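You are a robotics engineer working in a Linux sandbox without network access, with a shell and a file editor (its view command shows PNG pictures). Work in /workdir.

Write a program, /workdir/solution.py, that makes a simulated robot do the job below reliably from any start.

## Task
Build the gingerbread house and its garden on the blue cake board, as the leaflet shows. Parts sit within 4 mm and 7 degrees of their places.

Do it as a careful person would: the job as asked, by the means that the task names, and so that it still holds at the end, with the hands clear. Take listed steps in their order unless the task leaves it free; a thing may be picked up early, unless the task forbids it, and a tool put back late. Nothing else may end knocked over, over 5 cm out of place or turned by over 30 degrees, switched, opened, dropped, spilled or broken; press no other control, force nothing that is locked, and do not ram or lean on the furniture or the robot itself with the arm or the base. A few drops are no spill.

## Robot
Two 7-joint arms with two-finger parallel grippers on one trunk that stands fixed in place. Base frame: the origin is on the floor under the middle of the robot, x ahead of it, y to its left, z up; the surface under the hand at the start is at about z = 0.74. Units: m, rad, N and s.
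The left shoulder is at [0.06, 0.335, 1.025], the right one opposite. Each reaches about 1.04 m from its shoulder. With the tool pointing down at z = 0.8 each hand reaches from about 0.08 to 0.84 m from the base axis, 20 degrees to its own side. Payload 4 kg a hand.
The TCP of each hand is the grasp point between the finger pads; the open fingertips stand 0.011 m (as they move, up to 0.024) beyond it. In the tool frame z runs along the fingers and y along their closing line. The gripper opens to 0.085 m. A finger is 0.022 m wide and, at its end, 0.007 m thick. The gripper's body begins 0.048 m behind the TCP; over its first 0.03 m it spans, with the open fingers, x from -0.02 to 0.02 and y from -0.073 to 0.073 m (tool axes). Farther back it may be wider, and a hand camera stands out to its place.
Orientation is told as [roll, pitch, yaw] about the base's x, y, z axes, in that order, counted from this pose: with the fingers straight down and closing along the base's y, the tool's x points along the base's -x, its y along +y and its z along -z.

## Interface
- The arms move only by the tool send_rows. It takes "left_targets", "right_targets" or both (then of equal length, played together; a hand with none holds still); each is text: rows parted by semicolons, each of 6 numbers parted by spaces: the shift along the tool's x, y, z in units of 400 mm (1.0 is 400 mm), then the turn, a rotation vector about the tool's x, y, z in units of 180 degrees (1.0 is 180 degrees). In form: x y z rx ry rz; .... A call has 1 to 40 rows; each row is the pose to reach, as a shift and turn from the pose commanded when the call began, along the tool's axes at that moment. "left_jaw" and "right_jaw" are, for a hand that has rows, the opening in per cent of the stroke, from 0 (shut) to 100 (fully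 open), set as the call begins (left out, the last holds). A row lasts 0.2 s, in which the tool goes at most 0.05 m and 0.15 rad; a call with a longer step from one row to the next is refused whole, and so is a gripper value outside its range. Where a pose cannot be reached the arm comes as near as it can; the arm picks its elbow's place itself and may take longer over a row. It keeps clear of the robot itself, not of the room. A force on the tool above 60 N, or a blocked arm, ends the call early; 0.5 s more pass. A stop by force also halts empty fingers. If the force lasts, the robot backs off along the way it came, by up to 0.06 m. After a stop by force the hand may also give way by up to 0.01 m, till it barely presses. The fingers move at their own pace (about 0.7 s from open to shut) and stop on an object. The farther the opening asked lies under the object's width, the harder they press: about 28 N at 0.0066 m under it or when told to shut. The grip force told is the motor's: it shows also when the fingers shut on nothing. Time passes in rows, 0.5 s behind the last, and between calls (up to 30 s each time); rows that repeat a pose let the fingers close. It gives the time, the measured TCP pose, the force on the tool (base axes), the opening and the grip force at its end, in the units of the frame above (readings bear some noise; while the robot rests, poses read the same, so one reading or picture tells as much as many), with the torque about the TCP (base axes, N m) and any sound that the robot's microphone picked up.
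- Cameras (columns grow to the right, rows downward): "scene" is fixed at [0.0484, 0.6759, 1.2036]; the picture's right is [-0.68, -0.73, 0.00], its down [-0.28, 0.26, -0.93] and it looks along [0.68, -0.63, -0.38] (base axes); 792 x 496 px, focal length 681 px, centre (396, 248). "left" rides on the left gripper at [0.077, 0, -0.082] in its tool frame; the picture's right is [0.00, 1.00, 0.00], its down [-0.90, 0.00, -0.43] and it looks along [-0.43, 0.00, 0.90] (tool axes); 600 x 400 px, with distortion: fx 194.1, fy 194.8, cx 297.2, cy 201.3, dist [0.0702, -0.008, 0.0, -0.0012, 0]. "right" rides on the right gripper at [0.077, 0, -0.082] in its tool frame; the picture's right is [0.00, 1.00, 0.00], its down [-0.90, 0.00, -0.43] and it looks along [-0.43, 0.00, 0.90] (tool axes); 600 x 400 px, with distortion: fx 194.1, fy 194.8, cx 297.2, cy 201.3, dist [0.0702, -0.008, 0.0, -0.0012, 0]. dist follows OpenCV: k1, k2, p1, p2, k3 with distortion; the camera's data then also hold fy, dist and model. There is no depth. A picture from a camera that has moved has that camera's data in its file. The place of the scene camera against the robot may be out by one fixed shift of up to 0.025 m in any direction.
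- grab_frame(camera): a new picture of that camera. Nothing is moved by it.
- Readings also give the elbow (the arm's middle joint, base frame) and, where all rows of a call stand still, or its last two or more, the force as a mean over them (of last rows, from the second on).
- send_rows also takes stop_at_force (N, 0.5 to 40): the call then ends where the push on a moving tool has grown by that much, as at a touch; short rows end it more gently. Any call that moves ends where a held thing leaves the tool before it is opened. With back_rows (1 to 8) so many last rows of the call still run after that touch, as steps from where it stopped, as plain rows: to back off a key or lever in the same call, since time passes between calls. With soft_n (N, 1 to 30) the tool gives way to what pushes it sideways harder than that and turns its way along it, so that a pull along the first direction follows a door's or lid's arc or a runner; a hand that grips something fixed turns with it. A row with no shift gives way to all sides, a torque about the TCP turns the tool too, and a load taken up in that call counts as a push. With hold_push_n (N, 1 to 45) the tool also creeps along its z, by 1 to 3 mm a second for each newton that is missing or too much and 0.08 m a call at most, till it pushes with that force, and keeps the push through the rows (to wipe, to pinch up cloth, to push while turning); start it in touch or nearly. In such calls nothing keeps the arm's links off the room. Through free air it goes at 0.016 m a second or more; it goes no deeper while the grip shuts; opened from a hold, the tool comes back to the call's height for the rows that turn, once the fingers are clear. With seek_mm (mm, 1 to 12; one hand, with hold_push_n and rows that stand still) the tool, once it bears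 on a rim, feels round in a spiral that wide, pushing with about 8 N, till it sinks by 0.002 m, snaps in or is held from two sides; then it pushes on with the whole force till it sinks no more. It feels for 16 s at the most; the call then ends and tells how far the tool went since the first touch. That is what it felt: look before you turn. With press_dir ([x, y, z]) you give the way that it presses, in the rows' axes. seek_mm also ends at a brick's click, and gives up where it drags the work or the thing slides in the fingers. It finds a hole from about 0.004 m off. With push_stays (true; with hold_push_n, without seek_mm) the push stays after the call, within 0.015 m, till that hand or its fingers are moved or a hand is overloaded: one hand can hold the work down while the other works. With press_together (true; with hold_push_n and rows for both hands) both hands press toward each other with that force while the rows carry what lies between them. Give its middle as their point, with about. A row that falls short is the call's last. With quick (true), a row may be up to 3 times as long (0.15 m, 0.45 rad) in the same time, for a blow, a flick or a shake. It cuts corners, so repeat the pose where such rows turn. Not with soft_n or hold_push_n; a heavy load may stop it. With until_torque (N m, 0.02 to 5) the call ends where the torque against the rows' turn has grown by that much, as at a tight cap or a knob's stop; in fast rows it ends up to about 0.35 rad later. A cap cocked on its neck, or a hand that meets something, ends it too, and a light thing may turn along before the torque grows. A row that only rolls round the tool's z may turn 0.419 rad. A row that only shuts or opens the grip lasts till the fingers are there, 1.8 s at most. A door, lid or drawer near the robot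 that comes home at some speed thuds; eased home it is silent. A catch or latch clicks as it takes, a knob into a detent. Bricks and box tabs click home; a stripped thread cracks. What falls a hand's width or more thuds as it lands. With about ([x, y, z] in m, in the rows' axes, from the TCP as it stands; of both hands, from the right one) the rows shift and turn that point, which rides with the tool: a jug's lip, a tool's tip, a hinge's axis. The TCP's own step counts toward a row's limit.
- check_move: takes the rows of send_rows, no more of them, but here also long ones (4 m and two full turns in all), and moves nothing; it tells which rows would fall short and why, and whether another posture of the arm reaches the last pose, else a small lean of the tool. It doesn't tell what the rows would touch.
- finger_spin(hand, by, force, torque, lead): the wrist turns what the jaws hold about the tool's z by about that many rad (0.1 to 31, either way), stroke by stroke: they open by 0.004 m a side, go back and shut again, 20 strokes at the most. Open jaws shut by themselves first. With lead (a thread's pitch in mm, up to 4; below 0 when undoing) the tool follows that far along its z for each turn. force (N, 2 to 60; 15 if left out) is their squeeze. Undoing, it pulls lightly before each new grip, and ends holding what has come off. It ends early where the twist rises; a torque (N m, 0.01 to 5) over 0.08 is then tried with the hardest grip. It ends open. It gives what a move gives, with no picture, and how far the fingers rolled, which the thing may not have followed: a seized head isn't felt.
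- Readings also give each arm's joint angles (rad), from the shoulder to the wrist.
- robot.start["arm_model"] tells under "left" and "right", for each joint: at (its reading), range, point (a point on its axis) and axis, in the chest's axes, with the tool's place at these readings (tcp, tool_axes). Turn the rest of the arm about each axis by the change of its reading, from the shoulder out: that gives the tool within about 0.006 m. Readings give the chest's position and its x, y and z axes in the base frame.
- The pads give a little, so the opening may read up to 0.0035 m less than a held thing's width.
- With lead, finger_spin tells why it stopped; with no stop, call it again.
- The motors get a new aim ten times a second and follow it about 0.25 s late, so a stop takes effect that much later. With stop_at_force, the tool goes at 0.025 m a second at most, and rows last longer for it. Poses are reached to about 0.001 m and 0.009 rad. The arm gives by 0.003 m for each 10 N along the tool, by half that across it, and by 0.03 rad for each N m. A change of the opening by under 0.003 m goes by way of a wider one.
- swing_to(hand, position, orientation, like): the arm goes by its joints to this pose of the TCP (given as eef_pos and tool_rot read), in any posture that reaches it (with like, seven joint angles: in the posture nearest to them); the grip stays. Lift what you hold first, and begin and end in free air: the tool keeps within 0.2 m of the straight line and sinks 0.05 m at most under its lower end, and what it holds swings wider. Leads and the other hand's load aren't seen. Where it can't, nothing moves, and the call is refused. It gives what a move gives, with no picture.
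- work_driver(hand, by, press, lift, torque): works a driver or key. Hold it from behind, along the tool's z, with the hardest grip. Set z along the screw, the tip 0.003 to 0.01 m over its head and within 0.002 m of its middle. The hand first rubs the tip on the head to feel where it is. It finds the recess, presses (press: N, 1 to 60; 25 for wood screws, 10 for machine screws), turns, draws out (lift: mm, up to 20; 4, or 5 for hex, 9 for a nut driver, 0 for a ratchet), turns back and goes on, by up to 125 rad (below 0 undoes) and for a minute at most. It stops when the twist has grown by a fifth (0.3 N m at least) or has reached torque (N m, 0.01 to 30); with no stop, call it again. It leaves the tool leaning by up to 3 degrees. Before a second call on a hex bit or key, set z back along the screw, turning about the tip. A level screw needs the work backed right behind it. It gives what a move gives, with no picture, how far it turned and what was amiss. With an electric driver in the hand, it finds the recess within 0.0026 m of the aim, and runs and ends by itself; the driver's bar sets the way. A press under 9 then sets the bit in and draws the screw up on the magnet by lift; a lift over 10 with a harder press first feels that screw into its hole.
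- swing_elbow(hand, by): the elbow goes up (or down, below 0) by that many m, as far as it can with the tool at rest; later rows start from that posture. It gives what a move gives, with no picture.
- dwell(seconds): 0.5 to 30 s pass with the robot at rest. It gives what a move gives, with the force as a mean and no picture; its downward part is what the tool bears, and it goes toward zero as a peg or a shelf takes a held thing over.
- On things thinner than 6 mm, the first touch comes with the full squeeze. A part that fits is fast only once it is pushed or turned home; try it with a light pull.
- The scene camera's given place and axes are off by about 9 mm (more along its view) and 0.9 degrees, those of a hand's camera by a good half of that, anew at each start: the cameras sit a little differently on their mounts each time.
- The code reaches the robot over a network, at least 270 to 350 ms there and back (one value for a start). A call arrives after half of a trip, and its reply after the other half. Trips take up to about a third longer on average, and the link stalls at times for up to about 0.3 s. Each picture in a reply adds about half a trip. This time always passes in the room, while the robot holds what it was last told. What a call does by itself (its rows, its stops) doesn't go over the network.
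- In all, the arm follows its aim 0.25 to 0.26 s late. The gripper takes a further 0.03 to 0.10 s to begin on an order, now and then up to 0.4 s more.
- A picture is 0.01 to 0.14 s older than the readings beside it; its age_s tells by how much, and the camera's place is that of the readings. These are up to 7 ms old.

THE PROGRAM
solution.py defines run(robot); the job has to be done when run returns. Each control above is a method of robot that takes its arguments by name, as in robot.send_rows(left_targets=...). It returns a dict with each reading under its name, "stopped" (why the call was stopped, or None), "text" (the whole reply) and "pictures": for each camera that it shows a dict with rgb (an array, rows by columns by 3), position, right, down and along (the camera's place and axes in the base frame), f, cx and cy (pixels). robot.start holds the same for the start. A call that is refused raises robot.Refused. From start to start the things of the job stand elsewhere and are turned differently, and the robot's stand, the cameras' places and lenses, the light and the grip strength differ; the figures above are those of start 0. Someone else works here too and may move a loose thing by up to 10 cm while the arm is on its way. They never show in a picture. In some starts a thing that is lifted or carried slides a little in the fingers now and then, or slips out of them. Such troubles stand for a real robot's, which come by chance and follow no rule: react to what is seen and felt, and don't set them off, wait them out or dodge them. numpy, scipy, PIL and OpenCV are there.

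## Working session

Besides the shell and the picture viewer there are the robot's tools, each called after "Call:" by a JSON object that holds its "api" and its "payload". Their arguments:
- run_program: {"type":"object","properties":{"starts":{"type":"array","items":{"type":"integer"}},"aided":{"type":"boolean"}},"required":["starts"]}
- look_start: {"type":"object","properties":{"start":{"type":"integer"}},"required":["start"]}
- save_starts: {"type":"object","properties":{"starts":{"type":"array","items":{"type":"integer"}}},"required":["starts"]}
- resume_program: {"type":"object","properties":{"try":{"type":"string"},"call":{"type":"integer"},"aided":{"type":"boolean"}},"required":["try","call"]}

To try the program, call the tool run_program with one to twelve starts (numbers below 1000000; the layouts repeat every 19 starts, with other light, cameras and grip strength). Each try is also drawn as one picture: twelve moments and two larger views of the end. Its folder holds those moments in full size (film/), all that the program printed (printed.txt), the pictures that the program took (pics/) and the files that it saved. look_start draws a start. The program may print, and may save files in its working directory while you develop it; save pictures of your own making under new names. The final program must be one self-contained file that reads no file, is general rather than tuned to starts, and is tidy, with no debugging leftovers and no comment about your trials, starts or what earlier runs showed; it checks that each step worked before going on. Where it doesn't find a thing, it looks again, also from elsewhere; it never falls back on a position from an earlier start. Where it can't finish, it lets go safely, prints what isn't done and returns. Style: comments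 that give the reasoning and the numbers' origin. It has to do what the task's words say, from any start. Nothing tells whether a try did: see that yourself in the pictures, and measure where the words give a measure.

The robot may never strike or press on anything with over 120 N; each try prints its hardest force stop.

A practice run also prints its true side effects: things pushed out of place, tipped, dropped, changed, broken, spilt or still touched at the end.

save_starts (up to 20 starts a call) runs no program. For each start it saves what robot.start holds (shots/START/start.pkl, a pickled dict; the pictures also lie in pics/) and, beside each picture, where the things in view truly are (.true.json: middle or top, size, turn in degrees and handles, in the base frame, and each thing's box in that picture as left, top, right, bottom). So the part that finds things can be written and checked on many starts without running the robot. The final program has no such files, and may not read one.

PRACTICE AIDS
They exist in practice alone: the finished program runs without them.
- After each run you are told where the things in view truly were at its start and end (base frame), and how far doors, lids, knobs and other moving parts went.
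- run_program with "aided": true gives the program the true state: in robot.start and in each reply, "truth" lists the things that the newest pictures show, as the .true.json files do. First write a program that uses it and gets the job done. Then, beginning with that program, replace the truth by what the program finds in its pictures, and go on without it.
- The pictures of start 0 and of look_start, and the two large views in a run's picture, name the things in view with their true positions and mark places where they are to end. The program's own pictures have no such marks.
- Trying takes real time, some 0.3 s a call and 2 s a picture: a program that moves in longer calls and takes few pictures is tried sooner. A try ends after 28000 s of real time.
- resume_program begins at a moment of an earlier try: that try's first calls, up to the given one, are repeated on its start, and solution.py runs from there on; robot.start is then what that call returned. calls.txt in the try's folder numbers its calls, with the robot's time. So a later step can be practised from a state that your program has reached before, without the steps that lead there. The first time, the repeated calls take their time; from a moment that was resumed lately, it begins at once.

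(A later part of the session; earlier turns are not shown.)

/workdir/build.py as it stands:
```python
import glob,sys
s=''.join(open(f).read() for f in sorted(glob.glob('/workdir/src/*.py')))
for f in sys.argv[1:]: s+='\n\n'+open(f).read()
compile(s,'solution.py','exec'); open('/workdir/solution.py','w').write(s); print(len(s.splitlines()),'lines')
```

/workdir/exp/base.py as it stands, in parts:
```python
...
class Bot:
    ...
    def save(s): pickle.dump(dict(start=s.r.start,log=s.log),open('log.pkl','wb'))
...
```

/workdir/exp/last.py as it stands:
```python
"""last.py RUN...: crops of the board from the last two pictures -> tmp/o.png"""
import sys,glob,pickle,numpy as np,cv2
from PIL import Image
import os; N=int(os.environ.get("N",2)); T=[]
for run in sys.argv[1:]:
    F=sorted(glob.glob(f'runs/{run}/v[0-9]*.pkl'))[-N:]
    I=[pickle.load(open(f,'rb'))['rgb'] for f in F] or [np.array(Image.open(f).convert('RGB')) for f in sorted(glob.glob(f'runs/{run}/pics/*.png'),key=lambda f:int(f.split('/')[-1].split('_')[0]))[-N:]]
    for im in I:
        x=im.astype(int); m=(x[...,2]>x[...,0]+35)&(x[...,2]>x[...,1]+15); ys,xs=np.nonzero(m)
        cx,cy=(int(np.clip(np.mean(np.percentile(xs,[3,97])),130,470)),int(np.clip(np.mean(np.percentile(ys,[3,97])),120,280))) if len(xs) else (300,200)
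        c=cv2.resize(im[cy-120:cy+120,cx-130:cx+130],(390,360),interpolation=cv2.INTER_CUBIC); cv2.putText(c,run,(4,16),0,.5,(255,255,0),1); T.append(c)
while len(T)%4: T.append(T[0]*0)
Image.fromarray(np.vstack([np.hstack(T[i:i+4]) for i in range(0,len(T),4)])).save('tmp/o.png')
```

```bash
cd /workdir; cat src/70_scene.py
```

```text
# --------------------------------------------------------------------------------------- scene

# Each hand's first look round, as the left one makes it: the TCP, the camera's bearing from it and the
# tool's lean away from the robot. All are above the leaflet's top and, together, show each spot twice.
SURVEY = [((450, 170, 1010), 270, 0), ((620, 330, 1020), 270, 0), ((470, 450, 1010), 280, 0), ((640, 420, 1020), 20, 0),
          ((490, 380, 1010), 90, 0), ((620, 170, 1030), 90, 25), ((500, -20, 1020), 90, 10)]
TABLE_ZONE = (280, -750), (1020, 750)
# All parts, in the order in which they are searched for: the chimney last, since its shape fits into the others.
KIT = [WALL, DOOR, WINDOW, ROOF, FORKED, POINTED, FENCE, GATE, LOLLIPOP,
       WALL, ROOF, FORKED, POINTED, FENCE, LOLLIPOP, CHIMNEY]


class Scene:
    """What stands on the table, and the ways to find it out."""

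    def __init__(self, robot):
        self.arms = left, right = Arm(robot, 'left'), Arm(robot, 'right')
        left.other, right.other = right, left
        self.table, self.bodies, self.known = 740, [], False
        self.board = self.first_place = None

    def things(self, *but):
        return [(body.shape, body.pose) for body in self.bodies if body.arm is None and body not in but]

    def parts(self):
        """The parts that no hand holds."""
        return [body for body in self.bodies if body.shape in PARTS and body.arm is None]

    def missing(self):
        shapes = [body.shape for body in self.bodies]
        return [shape for k, shape in enumerate(KIT) if KIT[:k].count(shape) >= shapes.count(shape)]

    def nearer_arm(self, point):
        """The arm that is to look at a point: one with a free hand, and of two the nearer."""
        return min(self.arms, key=lambda arm: (arm.held is not None, norm(arm.shoulder - point)))

    def reach(self, arm, goal):
        """Takes the tool to a pose by a free way; returns False if there is none."""
        for _ in range(3):
            legs = arm.route(goal, self.things(), self.table)
            if legs is None or arm.travel(legs):
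                return legs is not None
            self.unwind()
        return False

    def go(self, arm, goal):
        """Takes the tool to a pose; the other arm makes room if it must and holds nothing."""
        if not (self.reach(arm, goal) or self.park(arm.other) and self.reach(arm, goal)):
            raise Trouble(f'the {arm.name} arm has no free way')

    def home(self, arm):
        """A place on the arm's own side, high above everything."""
        return frame(-Z, X, (400, 600 * arm.side, 980))

    def park(self, arm):
        """Takes an empty hand home, after the other if that is in its way; returns whether it moved."""
        def homeward(arm):
            home = self.home(arm)
            legs = not arm.held and norm((arm.tool - home)[:3, 3]) > 20 and arm.route(home, self.things(), self.table)
            return legs and arm.travel(legs)

        went = homeward(arm)
        return bool(homeward(arm.other) and homeward(arm) if went is None else went)

    def make_room(self, arm, busy):
        """Sends the other hand away if it is in the way of the arm at these poses."""
        if not len(self.clear(arm.other, arm.other.tool[None], self.table, busy)):
            self.park(arm.other)

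    def unwind(self):
        """Gets both arms back into the posture that all plans are made for; failing that, they go on as they are."""
        for arm in self.arms:
            for remedy in (lambda: self.park(arm.other), lambda: arm.unbend(self.things(), self.table),
                           lambda: self.park(arm), lambda: arm.swing(self.home(arm))):
                with suppress(Trouble):
                    if arm.wound():
                        remedy()

    def survey(self):
        views = []
        for arm in self.arms:
            if not arm.held:
                self.park(arm.other)
                for place, bearing, lean in SURVEY:
                    turned = spin(-lean, Y) @ spin(bearing * arm.side) @ frame(-Z, X)
                    if self.reach(arm, shift(np.multiply(place, (1, arm.side, 1))) @ turned):
                        arm.jaws(85)
                        views.append(arm.picture())
        return views

    def viewpoints(self, arm, target, near, far, floor, busy=None):
        """Tool poses that are free and have the target in the part of the picture that the fingers leave open.

        They keep clear of the other arm at the busy poses, if given. Those that are easy to get to come first.
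        """
        count = 3000
        turns = frame(RANDOM.normal(0, .55, (count, 3)) * (1, 1, 0) - Z, RANDOM.normal(size=(count, 3)))
        rays = unit(RANDOM.uniform((-.8, -.55, 1), (.8, 0, 1), (count, 3))) * RANDOM.uniform(near, far, (count, 1))
        tools = shift(target - carried(turns @ arm.mount.pose, rays[:, None])[:, 0]) @ turns
        _, _, bend, roll = arm.posture(tools)
        effort = arm.strain(tools) / 2 + abs(roll - arm.joints[6]) / 3 + ramp(bend, .8, .5) + 2 * RANDOM.random(count)
        effort[(tools[:, 2, 3] < floor + 25) | (bend < .45) | arm.crossed(tools, busy)] = np.inf
        return self.clear(arm, tools[np.argsort(effort)[:min(300, np.isfinite(effort).sum())]], floor, busy)

    def clear(self, arm, tools, floor, busy=None):
        """Those of the tool poses that have more than the margins, and from which neither arm traps the other."""
        tools = tools[~arm.crossed(tools, busy)]
        for every in (11, 2):
            tools = tools[np.all(arm.room(tools, self.things(), floor, every, busy) > MARGINS + (2, 4, 15), axis=1)]
        return tools

    def visit(self, arm, tools):
        """Takes a picture from the first of these poses that the arm gets to."""
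        for tool in tools[:8]:
            if np.array_equal(tool, arm.tool) or self.reach(arm, tool):
                return arm.picture()
        raise Trouble(f'the {arm.name} hand finds no place to look from')

    def look_round(self, arm, target, near, views):
        """Looks at a point from as different a side and with as different a turn of the hand as can be.

        Since it is not known where things are, the hand stays higher than a gable, or than a lost part on the roof.
        """
        self.park(arm.other)
        roofed = self.missing() and any(body.shape is ROOF and body.seat is not None for body in self.parts())
        floor = self.table + (150 if roofed else 110)
        tools = self.viewpoints(arm, target, near, 1.45 * near, floor)
        if len(tools) < 5:
            tools = np.concatenate([tools, self.viewpoints(arm, target, 1.4 * near, 2.5 * near, floor)])
        new = [np.min([norm(eye[:3, 3] - view.camera[:3, 3]) / near + norm(eye[:3, :3] - view.camera[:3, :3]) / 2
                       for view in views if view.arm is arm] or [0]) for eye in tools @ arm.mount.pose]
        return self.visit(arm, tools[np.argsort(np.negative(new), kind='stable')])

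    def look_at(self, arm, body, busy=None, stay=False):
        """Looks at a body from where a picture adds most to what is known of it; that may be where the hand is."""
        if busy is None:
            self.park(arm.other)
        near = 90 + .6 * body.shape.radius
        tools = self.viewpoints(arm, body.middle(), near, near + 90, self.table + 20, busy)[:25]
        if len(tools) < 10:
            farther = self.viewpoints(arm, body.middle(), near + 60, near + 250, self.table + 20, busy)
            tools = np.concatenate([tools, farther[:15]])
        if stay:
            tools = np.concatenate([self.clear(arm, arm.tool[None], self.table, busy), tools])
        blurs = [foreseen(arm.view(tool), body, self.bodies) for tool in tools]
        return self.visit(arm, tools[np.argsort(blurs * np.linspace(1, 1.3, len(tools)))])

    def inspect(self, arm, body, sharp, views=(), busy=None):
        """Looks at a part till its pose is known to so many mm, three times at most; returns the views."""
        views, known = list(views), (body.pose, body.doubt)
        for count in range(3):
            views.append(self.look_at(arm, body, busy, stay=not any(view.arm is arm for view in views)))
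            hint, (body.pose, body.doubt) = body.pose if count else None, known
            seen = measure(body, views, self.bodies, hint)
            if seen and blur_of(body.shape, body.doubt) < sharp * (1 + .4 * count):
                break
            if not seen:
                self.audit(views[-1:])
        if not seen:
            raise Trouble(f'the {body.shape.name} is not seen where it should be', body.middle())
        return views

    def audit(self, views):
        """Makes sure that no part has left its place; 150 square pixels are about a tenth of a fence seen from near.

        A plate that has tipped leaves much of its colour in the same pixels, so in doubt its edges must fit too.
        """
        for body in self.parts():
            colours, area = credit(body, views, self.bodies)
            gone = colours < -.55 and area > 150
            if not gone and colours < .6 and area > 1300 and body.seat is not None:
                known = body.pose, body.doubt
                body.loosen(1.5, .03)
                gone = not measure(body, views, self.bodies) or body.shape.apart(body.pose, known[0]) > 6
                body.pose, body.doubt = known
            if gone:
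                raise Trouble(f'the {body.shape.name} is no longer where it was', body.middle())

    def over(self, base, at, point, rim=0):
        """Whether a point is over the board or a rack at this pose."""
        local = carried(inv(at), point[None])[0] - base.shape.middle
        return np.all((abs(local) < np.ptp(base.shape.box, axis=0) / 2 + rim)[:2])

    def carry(self, base, before):
        """Takes along what stood on the board or a rack when that has moved."""
        for body in self.parts():
            if self.over(base, before, body.middle()):
                body.pose = base.pose @ inv(before) @ body.pose

    def follow(self, base, views):
        """Fits the board or a rack anew, since a touch may shift it; returns False if it is not there."""
        before = base.pose
        base.loosen((3, 3, .4), (.001, .001, .02))
        shown, share = fit(views, [base], self.bodies)[0]
        if share < .45 or shown < 30:
            base.pose = before
        self.carry(base, before)
        return share >= .45 or shown < 30

    def calibrate(self, views):
        """Fits the board and both cameras' mounts together; the board may lie either way round."""
        mounts = [arm.mount for arm in self.arms]
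        results = []
        for at in self.board.pose @ spin([0, 180]):
            for shape, reaches in ((BARE_BOARD, (24, 16, 12, 8, 5, 3)), (BOARD, (4, 3, 2, 2))):
                board = Body(shape, at, spreads((20, 20, 3), (.003, .003, .1)))
                for mount in mounts:
                    mount.pose, mount.doubt = MOUNT if shape is BARE_BOARD else mount.pose, spreads((6, 6, 9), .012)
                _, share = fit(views, [board], [], reaches, mounts)[0]
                at = board.pose
            results.append((share, at, [mount.pose for mount in mounts]))
        share, self.board.pose, poses = max(results, key=lambda result: result[0])
        for mount, at in zip(mounts, poses):
            mount.pose = at
        for view in views:
            view.wobble.pose = np.eye(4)
        return share > .65

    def explore(self):
        """Finds the board, the cameras' true places, the leaflet, the racks and all parts."""
        self.bodies = []
        views = self.survey()
        self.board = search_base(BARE_BOARD, views, [], self.table)
        if not self.board:
            raise Trouble('the cake board is not to be seen')
        self.board.shape, centre = BOARD, self.board.pose[:3, 3]
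        # Till it is found, the leaflet is taken to stand right behind the board.
        self.bodies = [leaflet(shift((carried(self.board.pose, BOARD.keys)[:, 0].max(), centre[1], self.table)), 400)]
        close = []
        for arm in self.arms[::-1]:
            for _ in range(4):
                close.append(self.look_round(arm, centre, 190, close))
        if not self.calibrate(close + nearest_views(views, centre, 4)):
            raise Trouble('the cake board does not look as it should')
        self.first_place, self.table = self.board.pose[:3, 3], self.board.pose[2, 3] - 12.5
        views += close
        card = find_leaflet(nearest_views(views, centre + (220, 0, 100), 12), self.table)
        for arm in self.arms * 3:
            if not card:
                views.append(self.look_round(arm, centre + (220, 0, 100), 300, views))
                card = find_leaflet(nearest_views(views, centre + (220, 0, 100), 20), self.table)
        self.bodies = [self.board, card or self.bodies[0]]
        for rack, packed in PACKED.items():
            found = search_base(rack, views, self.bodies, self.table)
            if found:
                self.bodies += [found] + [Body(shape, found.pose @ at) for shape, at in packed]
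        self.update(views)
        self.known = True

    def recount(self, point):
        """Brings all poses up to date and finds what is missing, looking ever farther from the point."""
        spots = [point] + [body.middle() for body in self.bodies if body.shape in BASES]
        views = []
        for spot in [point, None, *spots]:
            if spot is None:
                views += self.survey()
            else:
                arm = self.nearer_arm(spot + RANDOM.normal(0, 100, 3) * bool(views))
                for _ in range(3):
                    views.append(self.look_round(arm, spot * (1, 1, 0) + (self.table + 20) * Z, 210, views))
            views = views[-24:]
            if self.update(views, point if spot is None else spot):
                return

    def update(self, views, point=None):
        """Fits all that the pictures show, and searches them for the parts that they do not bear out.

        A loose part at the point must be borne out even if little of it can be seen. Returns whether
        that is so and no part is missing.
        """
        for base in [body for body in self.bodies if body.shape in BASES]:
            near = nearest_views(views, base.middle(), 5)
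            if len(near) > 1 and not self.follow(base, near):
                before, found = base.pose, search_base(base.shape, views, [], self.table)
                if found and norm((found.pose - before)[:3, 3]) < 150:
                    base.pose = found.pose
                    self.carry(base, before)
        unsure = []
        suspects = [body for body in self.parts()
                    if point is not None and body.seat is None and norm(body.middle() - point) < 10]
        for body in self.parts():
            near = nearest_views(views, body.middle(), 4)
            if body in suspects or credit(body, near, self.bodies)[1] > (400 if body.seat is None else 150):
                body.loosen(*((2, .03) if body.seat is None else (1.2, .02)))
                if not measure(body, near, self.bodies):
                    unsure += [body] if credit(body, near, self.bodies)[0] > 0 else []
                    self.bodies.remove(body)
        # Near the point a part may lie on top of others; elsewhere it lies on the table or a rack.
        zones = [] if point is None else [(point[:2] - 200, point[:2] + 200, self.table + 145)]
        for low, high, top in zones + [(*TABLE_ZONE, self.table + 50)]:
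            for shape in self.missing():
                body = search(shape, views, self.bodies, (*low, self.table + 4), (*high, top), self.table)
                self.bodies += [body] if body else []
        # Colours hardly tell a part that has fallen into its place from its neighbours there; its edges do.
        for shape, place in sum(STEPS, []):
            at = self.board.pose @ place
            taken = any(body.shape is shape and shape.apart(body.pose, at) <= 20 for body in self.parts())
            if shape in self.missing() and not taken:
                body = Body(shape, at, spreads(3, .05))
                seen = measure(body, nearest_views(views, body.middle(), 4), self.bodies)
                self.bodies += [body] if seen and shape.apart(body.pose, at) < 12 else []
        for body in unsure:     # too unclear to fit, but its colours are there, and it is nowhere else
            self.bodies += [body] if body.shape in self.missing() else []
        return not self.missing() and not any(body in unsure and body in self.bodies for body in suspects)
```

```bash
cd /workdir; python build.py; grep -cE 'pickle|open\(|truth|hook' solution.py; cp solution.py tmp/final_run023.py
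```

```text
2356 lines
1
```

Call:
{"api": "run_program", "payload": {"starts": [109,111,113,112,97,95,110,100]}}

```text
start 109: the program ran to its end; ended at 1442 s after 1005 calls; force stops 0; side effects: none; picture: runs/023_start109/film.png
truly, at the start (base frame, m): blue cake board middle [0.577, 0.031, 0.752], turned -100.0 degrees; gingerbread door gable middle [0.656, 0.3, 0.797], turned -92.0 degrees; gingerbread window gable middle [0.721, 0.298, 0.797], turned -92.0 degrees; gingerbread wall middle [0.526, 0.305, 0.776], turned -92.0 degrees; forked tree half middle [0.531, 0.44, 0.78], turned -92.0 degrees; pointed tree half middle [0.661, 0.435, 0.795], turned -92.0 degrees; gingerbread fence middle [0.58, -0.233, 0.766], turned -90.0 degrees; gingerbread roof panel middle [0.679, -0.225, 0.77], turned 47.0 degrees; lollipop middle [0.541, -0.442, 0.748], turned 55.0 degrees; gingerbread wall middle [0.591, 0.303, 0.776], turned -92.0 degrees; forked tree half middle [0.596, 0.438, 0.78], turned -92.0 degrees; pointed tree half middle [0.726, 0.433, 0.795], turned -92.0 degrees; gingerbread fence middle [0.58, -0.357, 0.766], turned -90.0 degrees; gingerbread roof panel middle [0.672, -0.427, 0.767], turned -61.0 degrees; lollipop middle [0.474, -0.211, 0.753], turned 153.0 degrees; gingerbread gate middle [0.51, -0.207, 0.77], turned -90.0 degrees
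truly, at the end (base frame, m): blue cake board middle [0.577, 0.031, 0.752], turned -100.0 degrees; gingerbread door gable middle [0.56, 0.034, 0.801], turned -99.0 degrees; gingerbread window gable middle [0.643, 0.02, 0.801], turned 81.0 degrees; gingerbread wall middle [0.607, 0.063, 0.78], turned -10.0 degrees; forked tree half middle [0.624, 0.133, 0.784], turned 80.0 degrees; pointed tree half middle [0.624, 0.133, 0.799], turned 171.0 degrees; gingerbread fence middle [0.513, 0.133, 0.77], turned -99.0 degrees; gingerbread roof panel middle [0.595, -0.009, 0.831], turned -100.0 degrees; lollipop middle [0.555, 0.116, 0.784], turned 71.0 degrees; gingerbread wall middle [0.596, -0.008, 0.78], turned -10.0 degrees; forked tree half middle [0.589, -0.08, 0.784], turned 80.0 degrees; pointed tree half middle [0.589, -0.081, 0.799], turned 172.0 degrees; gingerbread fence middle [0.482, -0.045, 0.77], turned -99.0 degrees; gingerbread roof panel middle [0.608, 0.062, 0.831], turned 80.0 degrees; lollipop middle [0.529, -0.043, 0.784], turned 125.0 degrees; gingerbread gate middle [0.498, 0.045, 0.774], turned 81.0 degrees
All parts sit in their places.

start 111: the program ran to its end; ended at 1834 s after 1246 calls; force stops 0; side effects: none; picture: runs/023_start111/film.png
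truly, at the start (base frame, m): blue cake board middle [0.648, 0.161, 0.752], turned -89.0 degrees; gingerbread door gable middle [0.673, 0.443, 0.797], turned -84.0 degrees; gingerbread window gable middle [0.737, 0.45, 0.797], turned -84.0 degrees; gingerbread wall middle [0.544, 0.429, 0.776], turned -84.0 degrees; forked tree half middle [0.529, 0.563, 0.78], turned -84.0 degrees; pointed tree half middle [0.658, 0.577, 0.795], turned -84.0 degrees; gingerbread fence middle [0.582, -0.082, 0.766], turned -97.0 degrees; gingerbread roof panel middle [0.711, -0.099, 0.77], turned -97.0 degrees; lollipop middle [0.878, -0.17, 0.748], turned -14.0 degrees; gingerbread wall middle [0.608, 0.436, 0.776], turned -84.0 degrees; forked tree half middle [0.594, 0.57, 0.78], turned -84.0 degrees; pointed tree half middle [0.723, 0.584, 0.795], turned -84.0 degrees; gingerbread fence middle [0.568, -0.206, 0.766], turned -97.0 degrees; gingerbread roof panel middle [0.654, -0.311, 0.763], turned 177.0 degrees; lollipop middle [0.494, -0.196, 0.756], turned -60.0 degrees; gingerbread gate middle [0.515, -0.049, 0.77], turned -97.0 degrees
truly, at the end (base frame, m): blue cake board middle [0.648, 0.161, 0.752], turned -89.0 degrees; gingerbread door gable middle [0.63, 0.162, 0.801], turned -89.0 degrees; gingerbread window gable middle [0.714, 0.163, 0.801], turned 91.0 degrees; gingerbread wall middle [0.673, 0.126, 0.78], turned -179.0 degrees; forked tree half middle [0.679, 0.053, 0.784], turned -89.0 degrees; pointed tree half middle [0.679, 0.053, 0.799], turned 1.0 degrees; gingerbread fence middle [0.568, 0.069, 0.77], turned 91.0 degrees; gingerbread roof panel middle [0.672, 0.198, 0.831], turned 91.0 degrees; gingerbread wall middle [0.672, 0.198, 0.78], turned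 -179.0 degrees; forked tree half middle [0.677, 0.269, 0.784], turned 91.0 degrees; pointed tree half middle [0.676, 0.268, 0.799], turned -179.0 degrees; gingerbread fence middle [0.567, 0.249, 0.77], turned -89.0 degrees; gingerbread roof panel middle [0.673, 0.126, 0.831], turned -89.0 degrees; lollipop middle [0.612, 0.24, 0.784], turned 33.0 degrees; gingerbread gate middle [0.568, 0.159, 0.774], turned 90.0 degrees; gingerbread chimney middle [0.673, 0.162, 0.867], turned -89.0 degrees
Trouble: the window gable did not go home.
All parts sit in their places.

start 113: the program ran to its end; ended at 1734 s after 1216 calls; force stops 0; side effects: none; picture: runs/023_start113/film.png
truly, at the start (base frame, m): blue cake board middle [0.56, 0.051, 0.752], turned -92.0 degrees; gingerbread door gable middle [0.608, 0.327, 0.797], turned -82.0 degrees; gingerbread window gable middle [0.672, 0.336, 0.797], turned -82.0 degrees; gingerbread wall middle [0.479, 0.308, 0.776], turned -82.0 degrees; forked tree half middle [0.461, 0.442, 0.78], turned -82.0 degrees; pointed tree half middle [0.589, 0.46, 0.795], turned -82.0 degrees; gingerbread fence middle [0.53, -0.233, 0.766], turned -90.0 degrees; gingerbread roof panel middle [0.669, -0.245, 0.77], turned 96.0 degrees; lollipop middle [0.562, -0.283, 0.76], turned 97.0 degrees; gingerbread wall middle [0.544, 0.318, 0.776], turned -82.0 degrees; forked tree half middle [0.525, 0.451, 0.78], turned -82.0 degrees; pointed tree half middle [0.654, 0.469, 0.795], turned -82.0 degrees; gingerbread fence middle [0.53, -0.357, 0.766], turned -90.0 degrees; gingerbread roof panel middle [0.681, -0.444, 0.763], turned 101.0 degrees; lollipop middle [0.417, -0.206, 0.751], turned -131.0 degrees; gingerbread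 gate middle [0.46, -0.207, 0.77], turned -90.0 degrees
truly, at the end (base frame, m): blue cake board middle [0.56, 0.051, 0.752], turned -92.0 degrees; gingerbread door gable middle [0.541, 0.051, 0.801], turned -92.0 degrees; gingerbread window gable middle [0.626, 0.049, 0.801], turned -92.0 degrees; gingerbread wall middle [0.585, 0.086, 0.78], turned -2.0 degrees; forked tree half middle [0.593, 0.159, 0.784], turned -92.0 degrees; pointed tree half middle [0.593, 0.159, 0.799], turned 179.0 degrees; gingerbread fence middle [0.482, 0.144, 0.77], turned -92.0 degrees; gingerbread roof panel middle [0.585, 0.086, 0.831], turned -92.0 degrees; lollipop middle [0.522, -0.028, 0.784], turned 161.0 degrees; gingerbread wall middle [0.583, 0.014, 0.78], turned -2.0 degrees; forked tree half middle [0.587, -0.058, 0.784], turned 88.0 degrees; pointed tree half middle [0.588, -0.058, 0.799], turned 179.0 degrees; gingerbread fence middle [0.477, -0.037, 0.77], turned 88.0 degrees; gingerbread roof panel middle [0.583, 0.014, 0.831], turned 88.0 degrees; lollipop middle [0.527, 0.134, 0.784], turned 5.0 degrees; gingerbread gate middle [0.479, 0.054, 0.774], turned 88.0 degrees
Trouble: the lollipop does not sit.
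Trouble: the lollipop did not go home.
All parts sit in their places.

start 112: the program ran to its end; ended at 2620 s after 1857 calls; force stops 0; side effects: none; picture: runs/023_start112/film.png
truly, at the start (base frame, m): blue cake board middle [0.73, 0.102, 0.752], turned 89.0 degrees; gingerbread door gable middle [0.716, 0.365, 0.797], turned -104.0 degrees; gingerbread window gable middle [0.78, 0.349, 0.797], turned -104.0 degrees; gingerbread wall middle [0.59, 0.396, 0.776], turned -104.0 degrees; forked tree half middle [0.622, 0.527, 0.78], turned -104.0 degrees; pointed tree half middle [0.748, 0.496, 0.795], turned -104.0 degrees; gingerbread fence middle [0.617, -0.176, 0.766], turned -91.0 degrees; gingerbread roof panel middle [0.747, -0.181, 0.77], turned -91.0 degrees; lollipop middle [0.528, -0.371, 0.751], turned -29.0 degrees; gingerbread wall middle [0.653, 0.38, 0.776], turned -104.0 degrees; forked tree half middle [0.685, 0.511, 0.78], turned -104.0 degrees; pointed tree half middle [0.812, 0.481, 0.795], turned -104.0 degrees; gingerbread fence middle [0.614, -0.3, 0.766], turned -91.0 degrees; gingerbread roof panel middle [0.825, -0.324, 0.763], turned -155.0 degrees; lollipop middle [0.596, -0.411, 0.748], turned -9.0 degrees; gingerbread gate middle [0.547, -0.149, 0.77], turned -91.0 degrees
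truly, at the end (base frame, m): blue cake board middle [0.694, 0.102, 0.752], turned 88.0 degrees; gingerbread door gable middle [0.711, 0.102, 0.801], turned 89.0 degrees; gingerbread window gable middle [0.627, 0.104, 0.801], turned 89.0 degrees; gingerbread wall middle [0.67, 0.14, 0.78], turned 178.0 degrees; forked tree half middle [0.667, 0.212, 0.784], turned -92.0 degrees; pointed tree half middle [0.668, 0.211, 0.799], turned 178.0 degrees; gingerbread fence middle [0.777, 0.19, 0.77], turned -92.0 degrees; gingerbread roof panel middle [0.667, 0.067, 0.831], turned 88.0 degrees; lollipop middle [0.727, 0.021, 0.784], turned -172.0 degrees; gingerbread wall middle [0.668, 0.068, 0.78], turned -2.0 degrees; forked tree half middle [0.66, -0.005, 0.784], turned 88.0 degrees; pointed tree half middle [0.66, -0.005, 0.799], turned 179.0 degrees; gingerbread fence middle [0.771, 0.01, 0.77], turned 89.0 degrees; gingerbread roof panel middle [0.671, 0.139, 0.831], turned -91.0 degrees; lollipop middle [0.732, 0.181, 0.784], turned -158.0 degrees; gingerbread gate middle [0.774, 0.1, 0.774], turned -91.0 degrees
Trouble: the lollipop cannot be set down as it lies in the hand.
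Trouble: the lollipop is not where the hand was to take it.
Trouble: the lollipop cannot be set down as it lies in the hand.
Trouble: the lollipop does not sit.
Trouble: the lollipop does not sit.
Trouble: the fence has slipped in the left hand.
All parts sit in their places.

start 97: the program ran to its end; ended at 1599 s after 1130 calls; force stops 0; side effects: none; picture: runs/023_start97/film.png
truly, at the start (base frame, m): blue cake board middle [0.71, 0.074, 0.752], turned -179.0 degrees; gingerbread door gable middle [0.707, 0.35, 0.797], turned -77.0 degrees; gingerbread window gable middle [0.77, 0.364, 0.797], turned -77.0 degrees; gingerbread wall middle [0.58, 0.321, 0.776], turned -77.0 degrees; forked tree half middle [0.55, 0.453, 0.78], turned -77.0 degrees; pointed tree half middle [0.677, 0.482, 0.795], turned -77.0 degrees; gingerbread fence middle [0.606, -0.183, 0.766], turned -83.0 degrees; gingerbread roof panel middle [0.714, -0.152, 0.77], turned -124.0 degrees; lollipop middle [0.908, -0.161, 0.748], turned -164.0 degrees; gingerbread wall middle [0.643, 0.336, 0.776], turned -77.0 degrees; forked tree half middle [0.614, 0.467, 0.78], turned -77.0 degrees; pointed tree half middle [0.741, 0.496, 0.795], turned -77.0 degrees; gingerbread fence middle [0.621, -0.306, 0.766], turned -83.0 degrees; gingerbread roof panel middle [0.789, -0.295, 0.77], turned 139.0 degrees; lollipop middle [0.568, -0.175, 0.756], turned -158.0 degrees; gingerbread gate middle [0.533, -0.166, 0.77], turned -83.0 degrees
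truly, at the end (base frame, m): blue cake board middle [0.675, 0.081, 0.752], turned -176.0 degrees; gingerbread door gable middle [0.673, 0.097, 0.801], turned 4.0 degrees; gingerbread window gable middle [0.68, 0.014, 0.801], turned 4.0 degrees; gingerbread wall middle [0.713, 0.058, 0.78], turned -86.0 degrees; forked tree half middle [0.785, 0.059, 0.784], turned -176.0 degrees; pointed tree half middle [0.786, 0.059, 0.799], turned -86.0 degrees; gingerbread fence middle [0.758, 0.167, 0.77], turned 4.0 degrees; gingerbread roof panel middle [0.712, 0.059, 0.831], turned -176.0 degrees; lollipop middle [0.592, 0.11, 0.784], turned 71.0 degrees; gingerbread wall middle [0.641, 0.052, 0.78], turned -85.0 degrees; forked tree half middle [0.569, 0.043, 0.784], turned 5.0 degrees; pointed tree half middle [0.569, 0.042, 0.799], turned -85.0 degrees; gingerbread fence middle [0.578, 0.153, 0.77], turned 4.0 degrees; gingerbread roof panel middle [0.641, 0.053, 0.831], turned 4.0 degrees; lollipop middle [0.752, 0.122, 0.784], turned 28.0 degrees; gingerbread gate middle [0.668, 0.16, 0.774], turned 3.0 degrees
All parts sit in their places.

start 95: the program ran to its end; ended at 1735 s after 1203 calls; force stops 0; side effects: none; picture: runs/023_start95/film.png
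truly, at the start (base frame, m): blue cake board middle [0.683, 0.052, 0.752], turned -84.0 degrees; gingerbread door gable middle [0.728, 0.307, 0.797], turned -93.0 degrees; gingerbread window gable middle [0.793, 0.305, 0.797], turned -93.0 degrees; gingerbread wall middle [0.598, 0.313, 0.776], turned -93.0 degrees; forked tree half middle [0.604, 0.448, 0.78], turned -93.0 degrees; pointed tree half middle [0.734, 0.442, 0.795], turned -93.0 degrees; gingerbread fence middle [0.622, -0.264, 0.766], turned -89.0 degrees; gingerbread roof panel middle [0.779, -0.235, 0.77], turned 77.0 degrees; lollipop middle [0.527, -0.306, 0.752], turned -101.0 degrees; gingerbread wall middle [0.663, 0.31, 0.776], turned -93.0 degrees; forked tree half middle [0.669, 0.445, 0.78], turned -93.0 degrees; pointed tree half middle [0.799, 0.439, 0.795], turned -93.0 degrees; gingerbread fence middle [0.625, -0.388, 0.766], turned -89.0 degrees; gingerbread roof panel middle [0.71, -0.384, 0.769], turned 19.0 degrees; lollipop middle [0.492, -0.393, 0.748], turned 145.0 degrees; gingerbread gate middle [0.552, -0.239, 0.77], turned -89.0 degrees
truly, at the end (base frame, m): blue cake board middle [0.683, 0.052, 0.752], turned -84.0 degrees; gingerbread door gable middle [0.665, 0.05, 0.801], turned 96.0 degrees; gingerbread window gable middle [0.75, 0.059, 0.801], turned 96.0 degrees; gingerbread wall middle [0.711, 0.018, 0.78], turned -174.0 degrees; forked tree half middle [0.724, -0.053, 0.784], turned 96.0 degrees; pointed tree half middle [0.724, -0.053, 0.799], turned -174.0 degrees; gingerbread fence middle [0.612, -0.045, 0.77], turned -84.0 degrees; gingerbread roof panel middle [0.704, 0.091, 0.831], turned 96.0 degrees; lollipop middle [0.656, -0.031, 0.784], turned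 126.0 degrees; gingerbread wall middle [0.703, 0.09, 0.78], turned -174.0 degrees; forked tree half middle [0.701, 0.163, 0.784], turned -84.0 degrees; pointed tree half middle [0.702, 0.163, 0.799], turned -174.0 degrees; gingerbread fence middle [0.594, 0.134, 0.77], turned 96.0 degrees; gingerbread roof panel middle [0.712, 0.019, 0.831], turned 96.0 degrees; lollipop middle [0.64, 0.128, 0.784], turned 20.0 degrees; gingerbread gate middle [0.603, 0.044, 0.774], turned 97.0 degrees
Trouble: the lollipop does not sit.
All parts sit in their places.

start 110: the program ran to its end; ended at 1473 s after 1090 calls; force stops 0; side effects: none; picture: runs/023_start110/film.png
truly, at the start (base frame, m): blue cake board middle [0.681, -0.039, 0.752], turned -85.0 degrees; gingerbread door gable middle [0.638, 0.243, 0.797], turned -88.0 degrees; gingerbread window gable middle [0.703, 0.245, 0.797], turned -88.0 degrees; gingerbread wall middle [0.508, 0.239, 0.776], turned -88.0 degrees; forked tree half middle [0.504, 0.374, 0.78], turned -88.0 degrees; pointed tree half middle [0.634, 0.378, 0.795], turned -88.0 degrees; gingerbread fence middle [0.571, -0.278, 0.766], turned -90.0 degrees; gingerbread roof panel middle [0.672, -0.281, 0.77], turned -113.0 degrees; lollipop middle [0.435, -0.207, 0.747], turned -20.0 degrees; gingerbread wall middle [0.573, 0.241, 0.776], turned -88.0 degrees; forked tree half middle [0.569, 0.376, 0.78], turned -88.0 degrees; pointed tree half middle [0.699, 0.38, 0.795], turned -88.0 degrees; gingerbread fence middle [0.571, -0.402, 0.766], turned -90.0 degrees; gingerbread roof panel middle [0.707, -0.427, 0.77], turned 93.0 degrees; lollipop middle [0.494, -0.082, 0.748], turned -171.0 degrees; gingerbread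 gate middle [0.501, -0.252, 0.77], turned -90.0 degrees
truly, at the end (base frame, m): blue cake board middle [0.681, -0.039, 0.752], turned -85.0 degrees; gingerbread door gable middle [0.664, -0.04, 0.801], turned 95.0 degrees; gingerbread window gable middle [0.748, -0.033, 0.801], turned -85.0 degrees; gingerbread wall middle [0.709, -0.072, 0.78], turned -174.0 degrees; forked tree half middle [0.721, -0.145, 0.784], turned -85.0 degrees; pointed tree half middle [0.722, -0.145, 0.799], turned 5.0 degrees; gingerbread roof panel middle [0.704, -0.001, 0.831], turned -85.0 degrees; gingerbread wall middle [0.703, 0.0, 0.78], turned -175.0 degrees; forked tree half middle [0.701, 0.071, 0.784], turned 96.0 degrees; pointed tree half middle [0.702, 0.071, 0.799], turned 6.0 degrees; gingerbread fence middle [0.592, 0.043, 0.77], turned -85.0 degrees; gingerbread roof panel middle [0.71, -0.072, 0.831], turned -85.0 degrees; lollipop middle [0.639, 0.038, 0.784], turned 42.0 degrees; gingerbread gate middle [0.601, -0.046, 0.774], turned 95.0 degrees; gingerbread chimney middle [0.705, -0.037, 0.867], turned -85.0 degrees; cooling rack middle [0.621, -0.34, 0.751], turned -90.0 degrees
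All parts sit in their places.

start 100: the program ran to its end; ended at 1580 s after 1102 calls; force stops 0; side effects: none; picture: runs/023_start100/film.png
truly, at the start (base frame, m): blue cake board middle [0.638, 0.068, 0.752], turned -92.0 degrees; gingerbread door gable middle [0.612, 0.374, 0.797], turned -70.0 degrees; gingerbread window gable middle [0.673, 0.397, 0.797], turned -70.0 degrees; gingerbread wall middle [0.489, 0.33, 0.776], turned -70.0 degrees; forked tree half middle [0.443, 0.457, 0.78], turned -70.0 degrees; pointed tree half middle [0.565, 0.501, 0.795], turned -70.0 degrees; gingerbread fence middle [0.541, -0.173, 0.766], turned -92.0 degrees; gingerbread roof panel middle [0.75, -0.252, 0.762], turned 16.0 degrees; lollipop middle [0.566, -0.448, 0.748], turned 66.0 degrees; gingerbread wall middle [0.551, 0.352, 0.776], turned -70.0 degrees; forked tree half middle [0.504, 0.479, 0.78], turned -70.0 degrees; pointed tree half middle [0.626, 0.524, 0.795], turned -70.0 degrees; gingerbread fence middle [0.537, -0.297, 0.766], turned -92.0 degrees; gingerbread roof panel middle [0.621, -0.321, 0.769], turned 178.0 degrees; lollipop middle [0.423, -0.046, 0.748], turned -100.0 degrees; gingerbread gate middle [0.472, -0.144, 0.77], turned -92.0 degrees
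truly, at the end (base frame, m): blue cake board middle [0.638, 0.068, 0.752], turned -92.0 degrees; gingerbread door gable middle [0.622, 0.069, 0.801], turned -92.0 degrees; gingerbread window gable middle [0.705, 0.066, 0.801], turned -92.0 degrees; gingerbread wall middle [0.664, 0.103, 0.78], turned 178.0 degrees; forked tree half middle [0.672, 0.175, 0.784], turned 89.0 degrees; pointed tree half middle [0.672, 0.176, 0.799], turned 179.0 degrees; gingerbread fence middle [0.561, 0.161, 0.77], turned -91.0 degrees; gingerbread roof panel middle [0.663, 0.031, 0.831], turned -92.0 degrees; lollipop middle [0.602, -0.011, 0.784], turned -176.0 degrees; gingerbread wall middle [0.662, 0.031, 0.78], turned -2.0 degrees; forked tree half middle [0.665, -0.042, 0.784], turned 88.0 degrees; pointed tree half middle [0.665, -0.042, 0.799], turned 178.0 degrees; gingerbread fence middle [0.555, -0.02, 0.77], turned 88.0 degrees; gingerbread roof panel middle [0.665, 0.103, 0.831], turned -92.0 degrees; lollipop middle [0.606, 0.149, 0.784], turned -12.0 degrees; gingerbread gate middle [0.559, 0.071, 0.774], turned 89.0 degrees
Trouble: the lollipop does not sit.
All parts sit in their places.
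```

```bash
cd /workdir; export OMP_NUM_THREADS=1 OPENBLAS_NUM_THREADS=1; grep -nE 'pickle|open\(|truth|hook' solution.py; python exp/chk.py <<E
109: b 577 31 752 -100, d 560 34 801 -99, i 643 20 801 81, w 607 63 780 -10, k 624 133 784 80, p 624 133 799 171, f 513 133 770 -99, r 595 -9 831 -100, l 555 116 784 0, w 596 -8 780 -10, k 589 -80 784 80, p 589 -81 799 172, f 482 -45 770 -99, r 608 62 831 80, l 529 -43 784 0, g 498 45 774 81
111: b 648 161 752 -89, d 630 162 801 -89, i 714 163 801 91, w 673 126 780 -179, k 679 53 784 -89, p 679 53 799 1, f 568 69 770 91, r 672 198 831 91, w 672 198 780 -179, k 677 269 784 91, p 676 268 799 -179, f 567 249 770 -89, r 673 126 831 -89, l 612 240 784 0, g 568 159 774 90, c 673 162 867 -89
113: b 560 51 752 -92, d 541 51 801 -92, i 626 49 801 -92, w 585 86 780 -2, k 593 159 784 -92, p 593 159 799 179, f 482 144 770 -92, r 585 86 831 -92, l 522 -28 784 0, w 583 14 780 -2, k 587 -58 784 88, p 588 -58 799 179, f 477 -37 770 88, r 583 14 831 88, l 527 134 784 0, g 479 54 774 88
112: b 694 102 752 88, d 711 102 801 89, i 627 104 801 89, w 670 140 780 178, k 667 212 784 -92, p 668 211 799 178, f 777 190 770 -92, r 667 67 831 88, l 727 21 784 0, w 668 68 780 -2, k 660 -5 784 88, p 660 -5 799 179, f 771 10 770 89, r 671 139 831 -91, l 732 181 784 0, g 774 100 774 -91
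97: b 675 81 752 -176, d 673 97 801 4, i 680 14 801 4, w 713 58 780 -86, k 785 59 784 -176, p 786 59 799 -86, f 758 167 770 4, r 712 59 831 -176, l 592 110 784 0, w 641 52 780 -85, k 569 43 784 5, p 569 42 799 -85, f 578 153 770 4, r 641 53 831 4, l 752 122 784 0, g 668 160 774 3
95: b 683 52 752 -84, d 665 50 801 96, i 750 59 801 96, w 711 18 780 -174, k 724 -53 784 96, p 724 -53 799 -174, f 612 -45 770 -84, r 704 91 831 96, l 656 -31 784 0, w 703 90 780 -174, k 701 163 784 -84, p 702 163 799 -174, f 594 134 770 96, r 712 19 831 96, l 640 128 784 0, g 603 44 774 97
110: b 681 -39 752 -85, d 664 -40 801 95, i 748 -33 801 -85, w 709 -72 780 -174, k 721 -145 784 -85, p 722 -145 799 5, r 704 -1 831 -85, w 703 0 780 -175, k 701 71 784 96, p 702 71 799 6, f 592 43 770 -85, r 710 -72 831 -85, l 639 38 784 0, g 601 -46 774 95, c 705 -37 867 -85
100: b 638 68 752 -92, d 622 69 801 -92, i 705 66 801 -92, w 664 103 780 178, k 672 175 784 89, p 672 176 799 179, f 561 161 770 -91, r 663 31 831 -92, l 602 -11 784 0, w 662 31 780 -2, k 665 -42 784 88, p 665 -42 799 178, f 555 -20 770 88, r 665 103 831 -92, l 606 149 784 0, g 559 71 774 89
E
ls runs/023_start112 runs/023_start112/film; ls runs/023_start112/pics | tail -4; python exp/last.py 023_start109 023_start111 023_start113 023_start112 023_start97 023_start95 023_start110 023_start100
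```

```text
420:# follow from the beads and the parts' sizes: a roof panel lies on the gables' slopes, against their hooks.
109 15 parts; worst mm p1.6 k1.6 l1.4 f1.4 ; lollipops 1.4 1.3 ; worst deg 2
111 15 parts; worst mm f1.7 d1.6 p1.5 i1.3 ; lollipops 0.5 ; worst deg 1
113 15 parts; worst mm d2.1 l2.0 p1.8 p1.3 ; lollipops 0.4 2.0 ; worst deg 1
112 15 parts; worst mm k1.3 w1.2 w1.1 g0.9 ; lollipops 0.8 0.4 ; worst deg 1
97 15 parts; worst mm f2.2 g1.7 p1.6 w1.6 ; lollipops 0.8 0.6 ; worst deg 1
95 15 parts; worst mm f1.2 w1.2 d1.1 w1.0 ; lollipops 0.6 0.2 ; worst deg 1
110 14 parts; worst mm p2.0 f1.6 k1.2 r1.2 ; lollipops 0.4 ; worst deg 1
100 15 parts; worst mm l1.8 p1.3 k1.3 r1.3 ; lollipops 1.8 0.3 ; worst deg 1
runs/023_start112:
calls.txt
film
film.png
pics
printed.txt
solution.py

runs/023_start112/film:
00_0s.png
01_51s.png
02_127s.png
03_227s.png
04_436s.png
05_664s.png
06_910s.png
07_1121s.png
08_1534s.png
09_1887s.png
10_2446s.png
11_2620s.png
975_right.json
975_right.png
978_right.json
978_right.png
```

View /workdir/tmp/o.png

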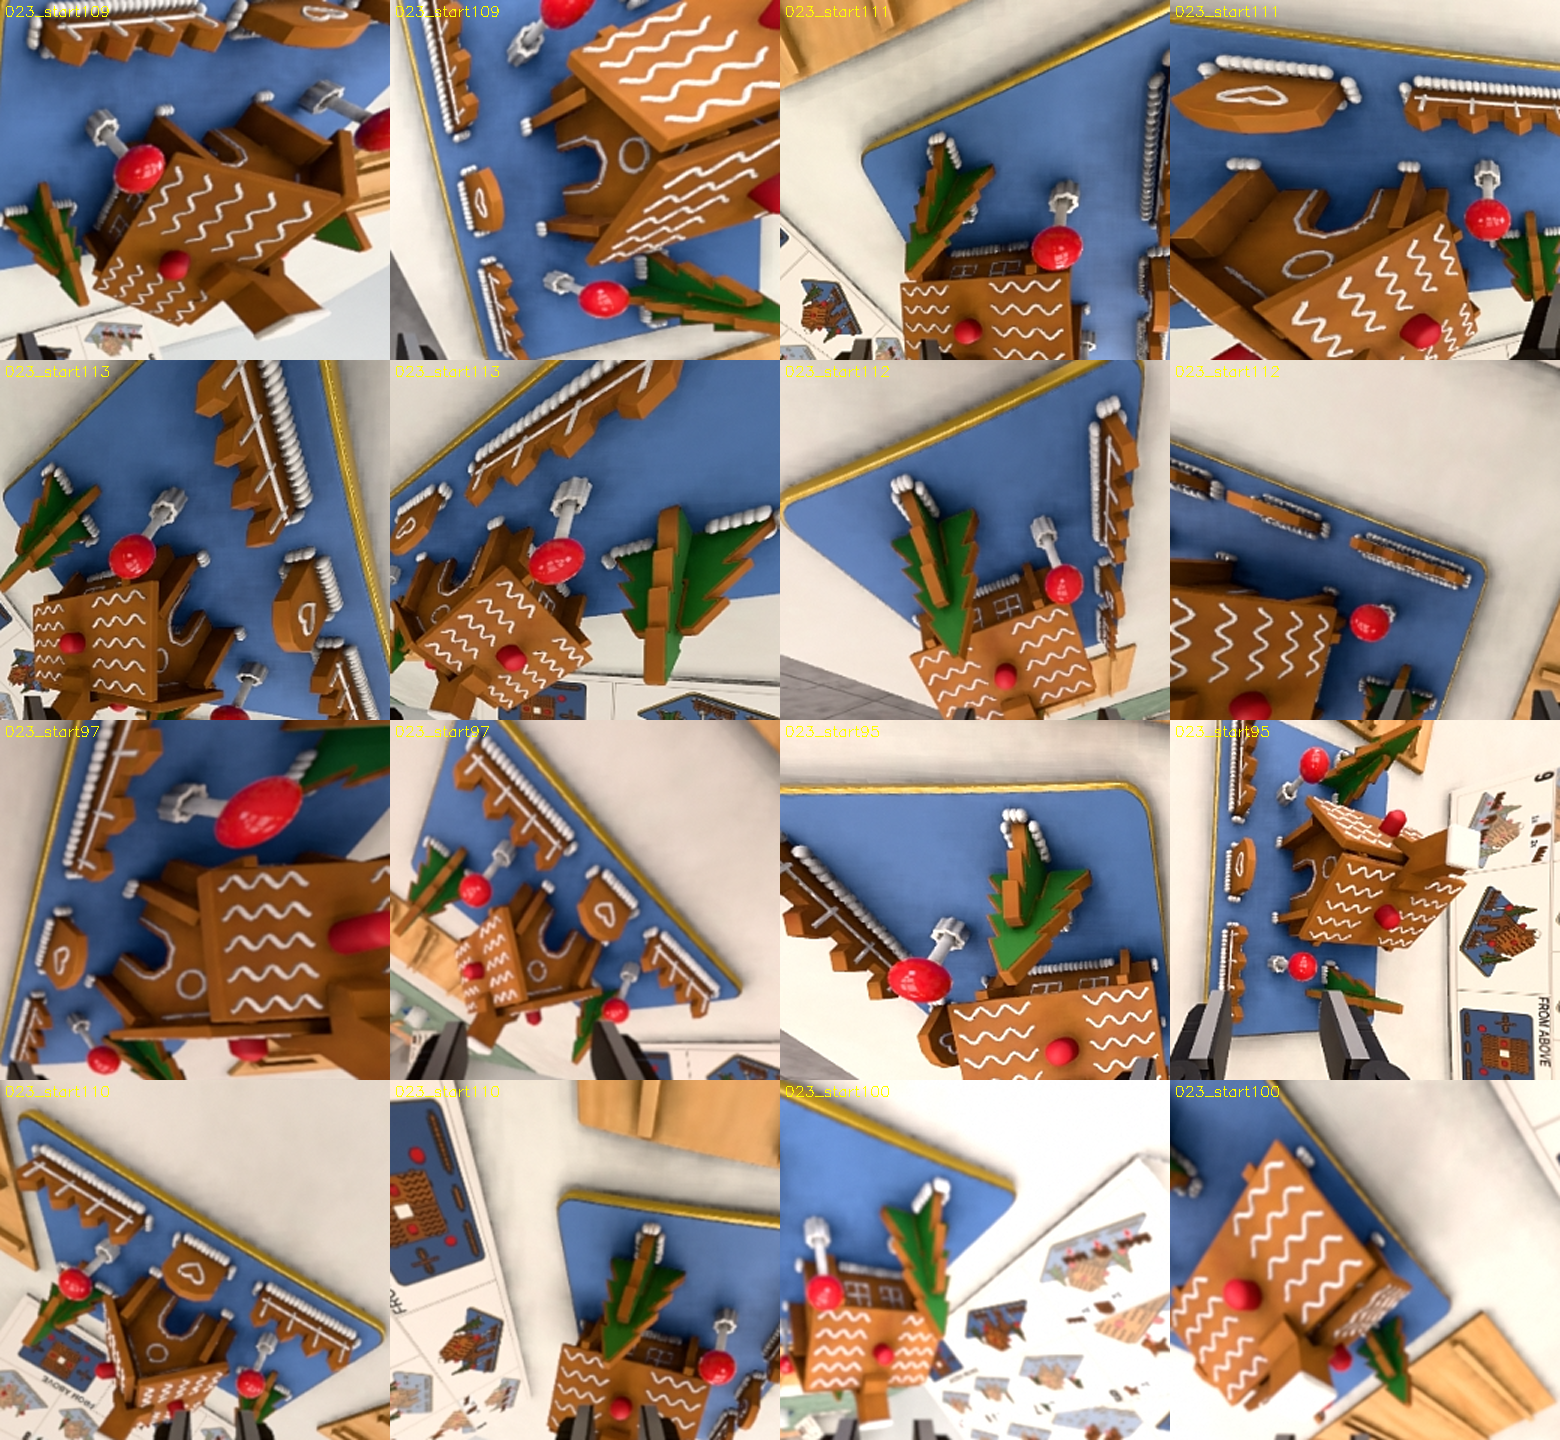

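```bash
cd /workdir; cat > exp/ends.py <<'E'
import sys,glob,numpy as np,cv2
from PIL import Image
T=[]
for run in sys.argv[1:]:
    im=np.array(Image.open(sorted(glob.glob(f'runs/{run}/film/*.png'))[-1]).convert('RGB')); H,W=im.shape[:2]
    x=im.astype(int); m=(x[...,2]>x[...,0]+45)&(x[...,2]>x[...,1]+20)
    n,l,s,c=cv2.connectedComponentsWithStats(cv2.dilate(m.astype(np.uint8),np.ones((9,9)))); k=1+np.argmax(s[1:,4]); cx,cy=c[k]; r=W//7
    cx=int(np.clip(cx,r,W-r)); cy=int(np.clip(cy-r*.3,r,H-r))
    o=cv2.resize(im[cy-r:cy+r,cx-r:cx+r],(390,390),interpolation=cv2.INTER_CUBIC); cv2.putText(o,run,(4,16),0,.5,(255,0,0),1); T.append(o)
while len(T)%4: T.append(T[0]*0)
Image.fromarray(np.vstack([np.hstack(T[i:i+4]) for i in range(0,len(T),4)])).save('tmp/o.png')
E
python exp/ends.py 023_start109 023_start111 023_start113 023_start112 023_start97 023_start95 023_start110 023_start100; head -c 600 runs/023_start112/calls.txt; grep -ciE 'thud' runs/023_*/calls.txt; grep -c thud runs/022_*/log.txt
```

```text
1 1.8 s swing_elbow
2 2.1 s check_move
3 4.6 s send_rows
4 4.9 s check_move
5 7.3 s send_rows
6 7.7 s check_move
7 10.3 s send_rows
8 12.8 s swing_elbow
9 13.2 s check_move
10 15.2 s send_rows
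11 15.5 s check_move
12 17.8 s send_rows
13 18.1 s grab_frame
14 18.6 s check_move
15 20.9 s send_rows
16 21.2 s grab_frame
17 21.8 s check_move
18 24.6 s send_rows
19 24.9 s grab_frame
20 25.4 s check_move
21 28.3 s send_rows
22 28.6 s check_move
23 31.0 s send_rows
24 31.3 s grab_frame
25 31.8 s check_move
26 34.8 s send_rows
27 35.1 s grab_frame
28 35.6 s check_move
29 38.0 s send_rows
30 38.3 s grab_runs/023_start100/calls.txt:0
runs/023_start109/calls.txt:0
runs/023_start110/calls.txt:0
runs/023_start111/calls.txt:0
runs/023_start112/calls.txt:0
runs/023_start113/calls.txt:0
runs/023_start95/calls.txt:0
runs/023_start97/calls.txt:0
runs/022_start101/log.txt:0
runs/022_start102/log.txt:0
runs/022_start104/log.txt:0
runs/022_start107/log.txt:0
runs/022_start108/log.txt:0
runs/022_start96/log.txt:0
runs/022_start98/log.txt:0
runs/022_start99/log.txt:0
```

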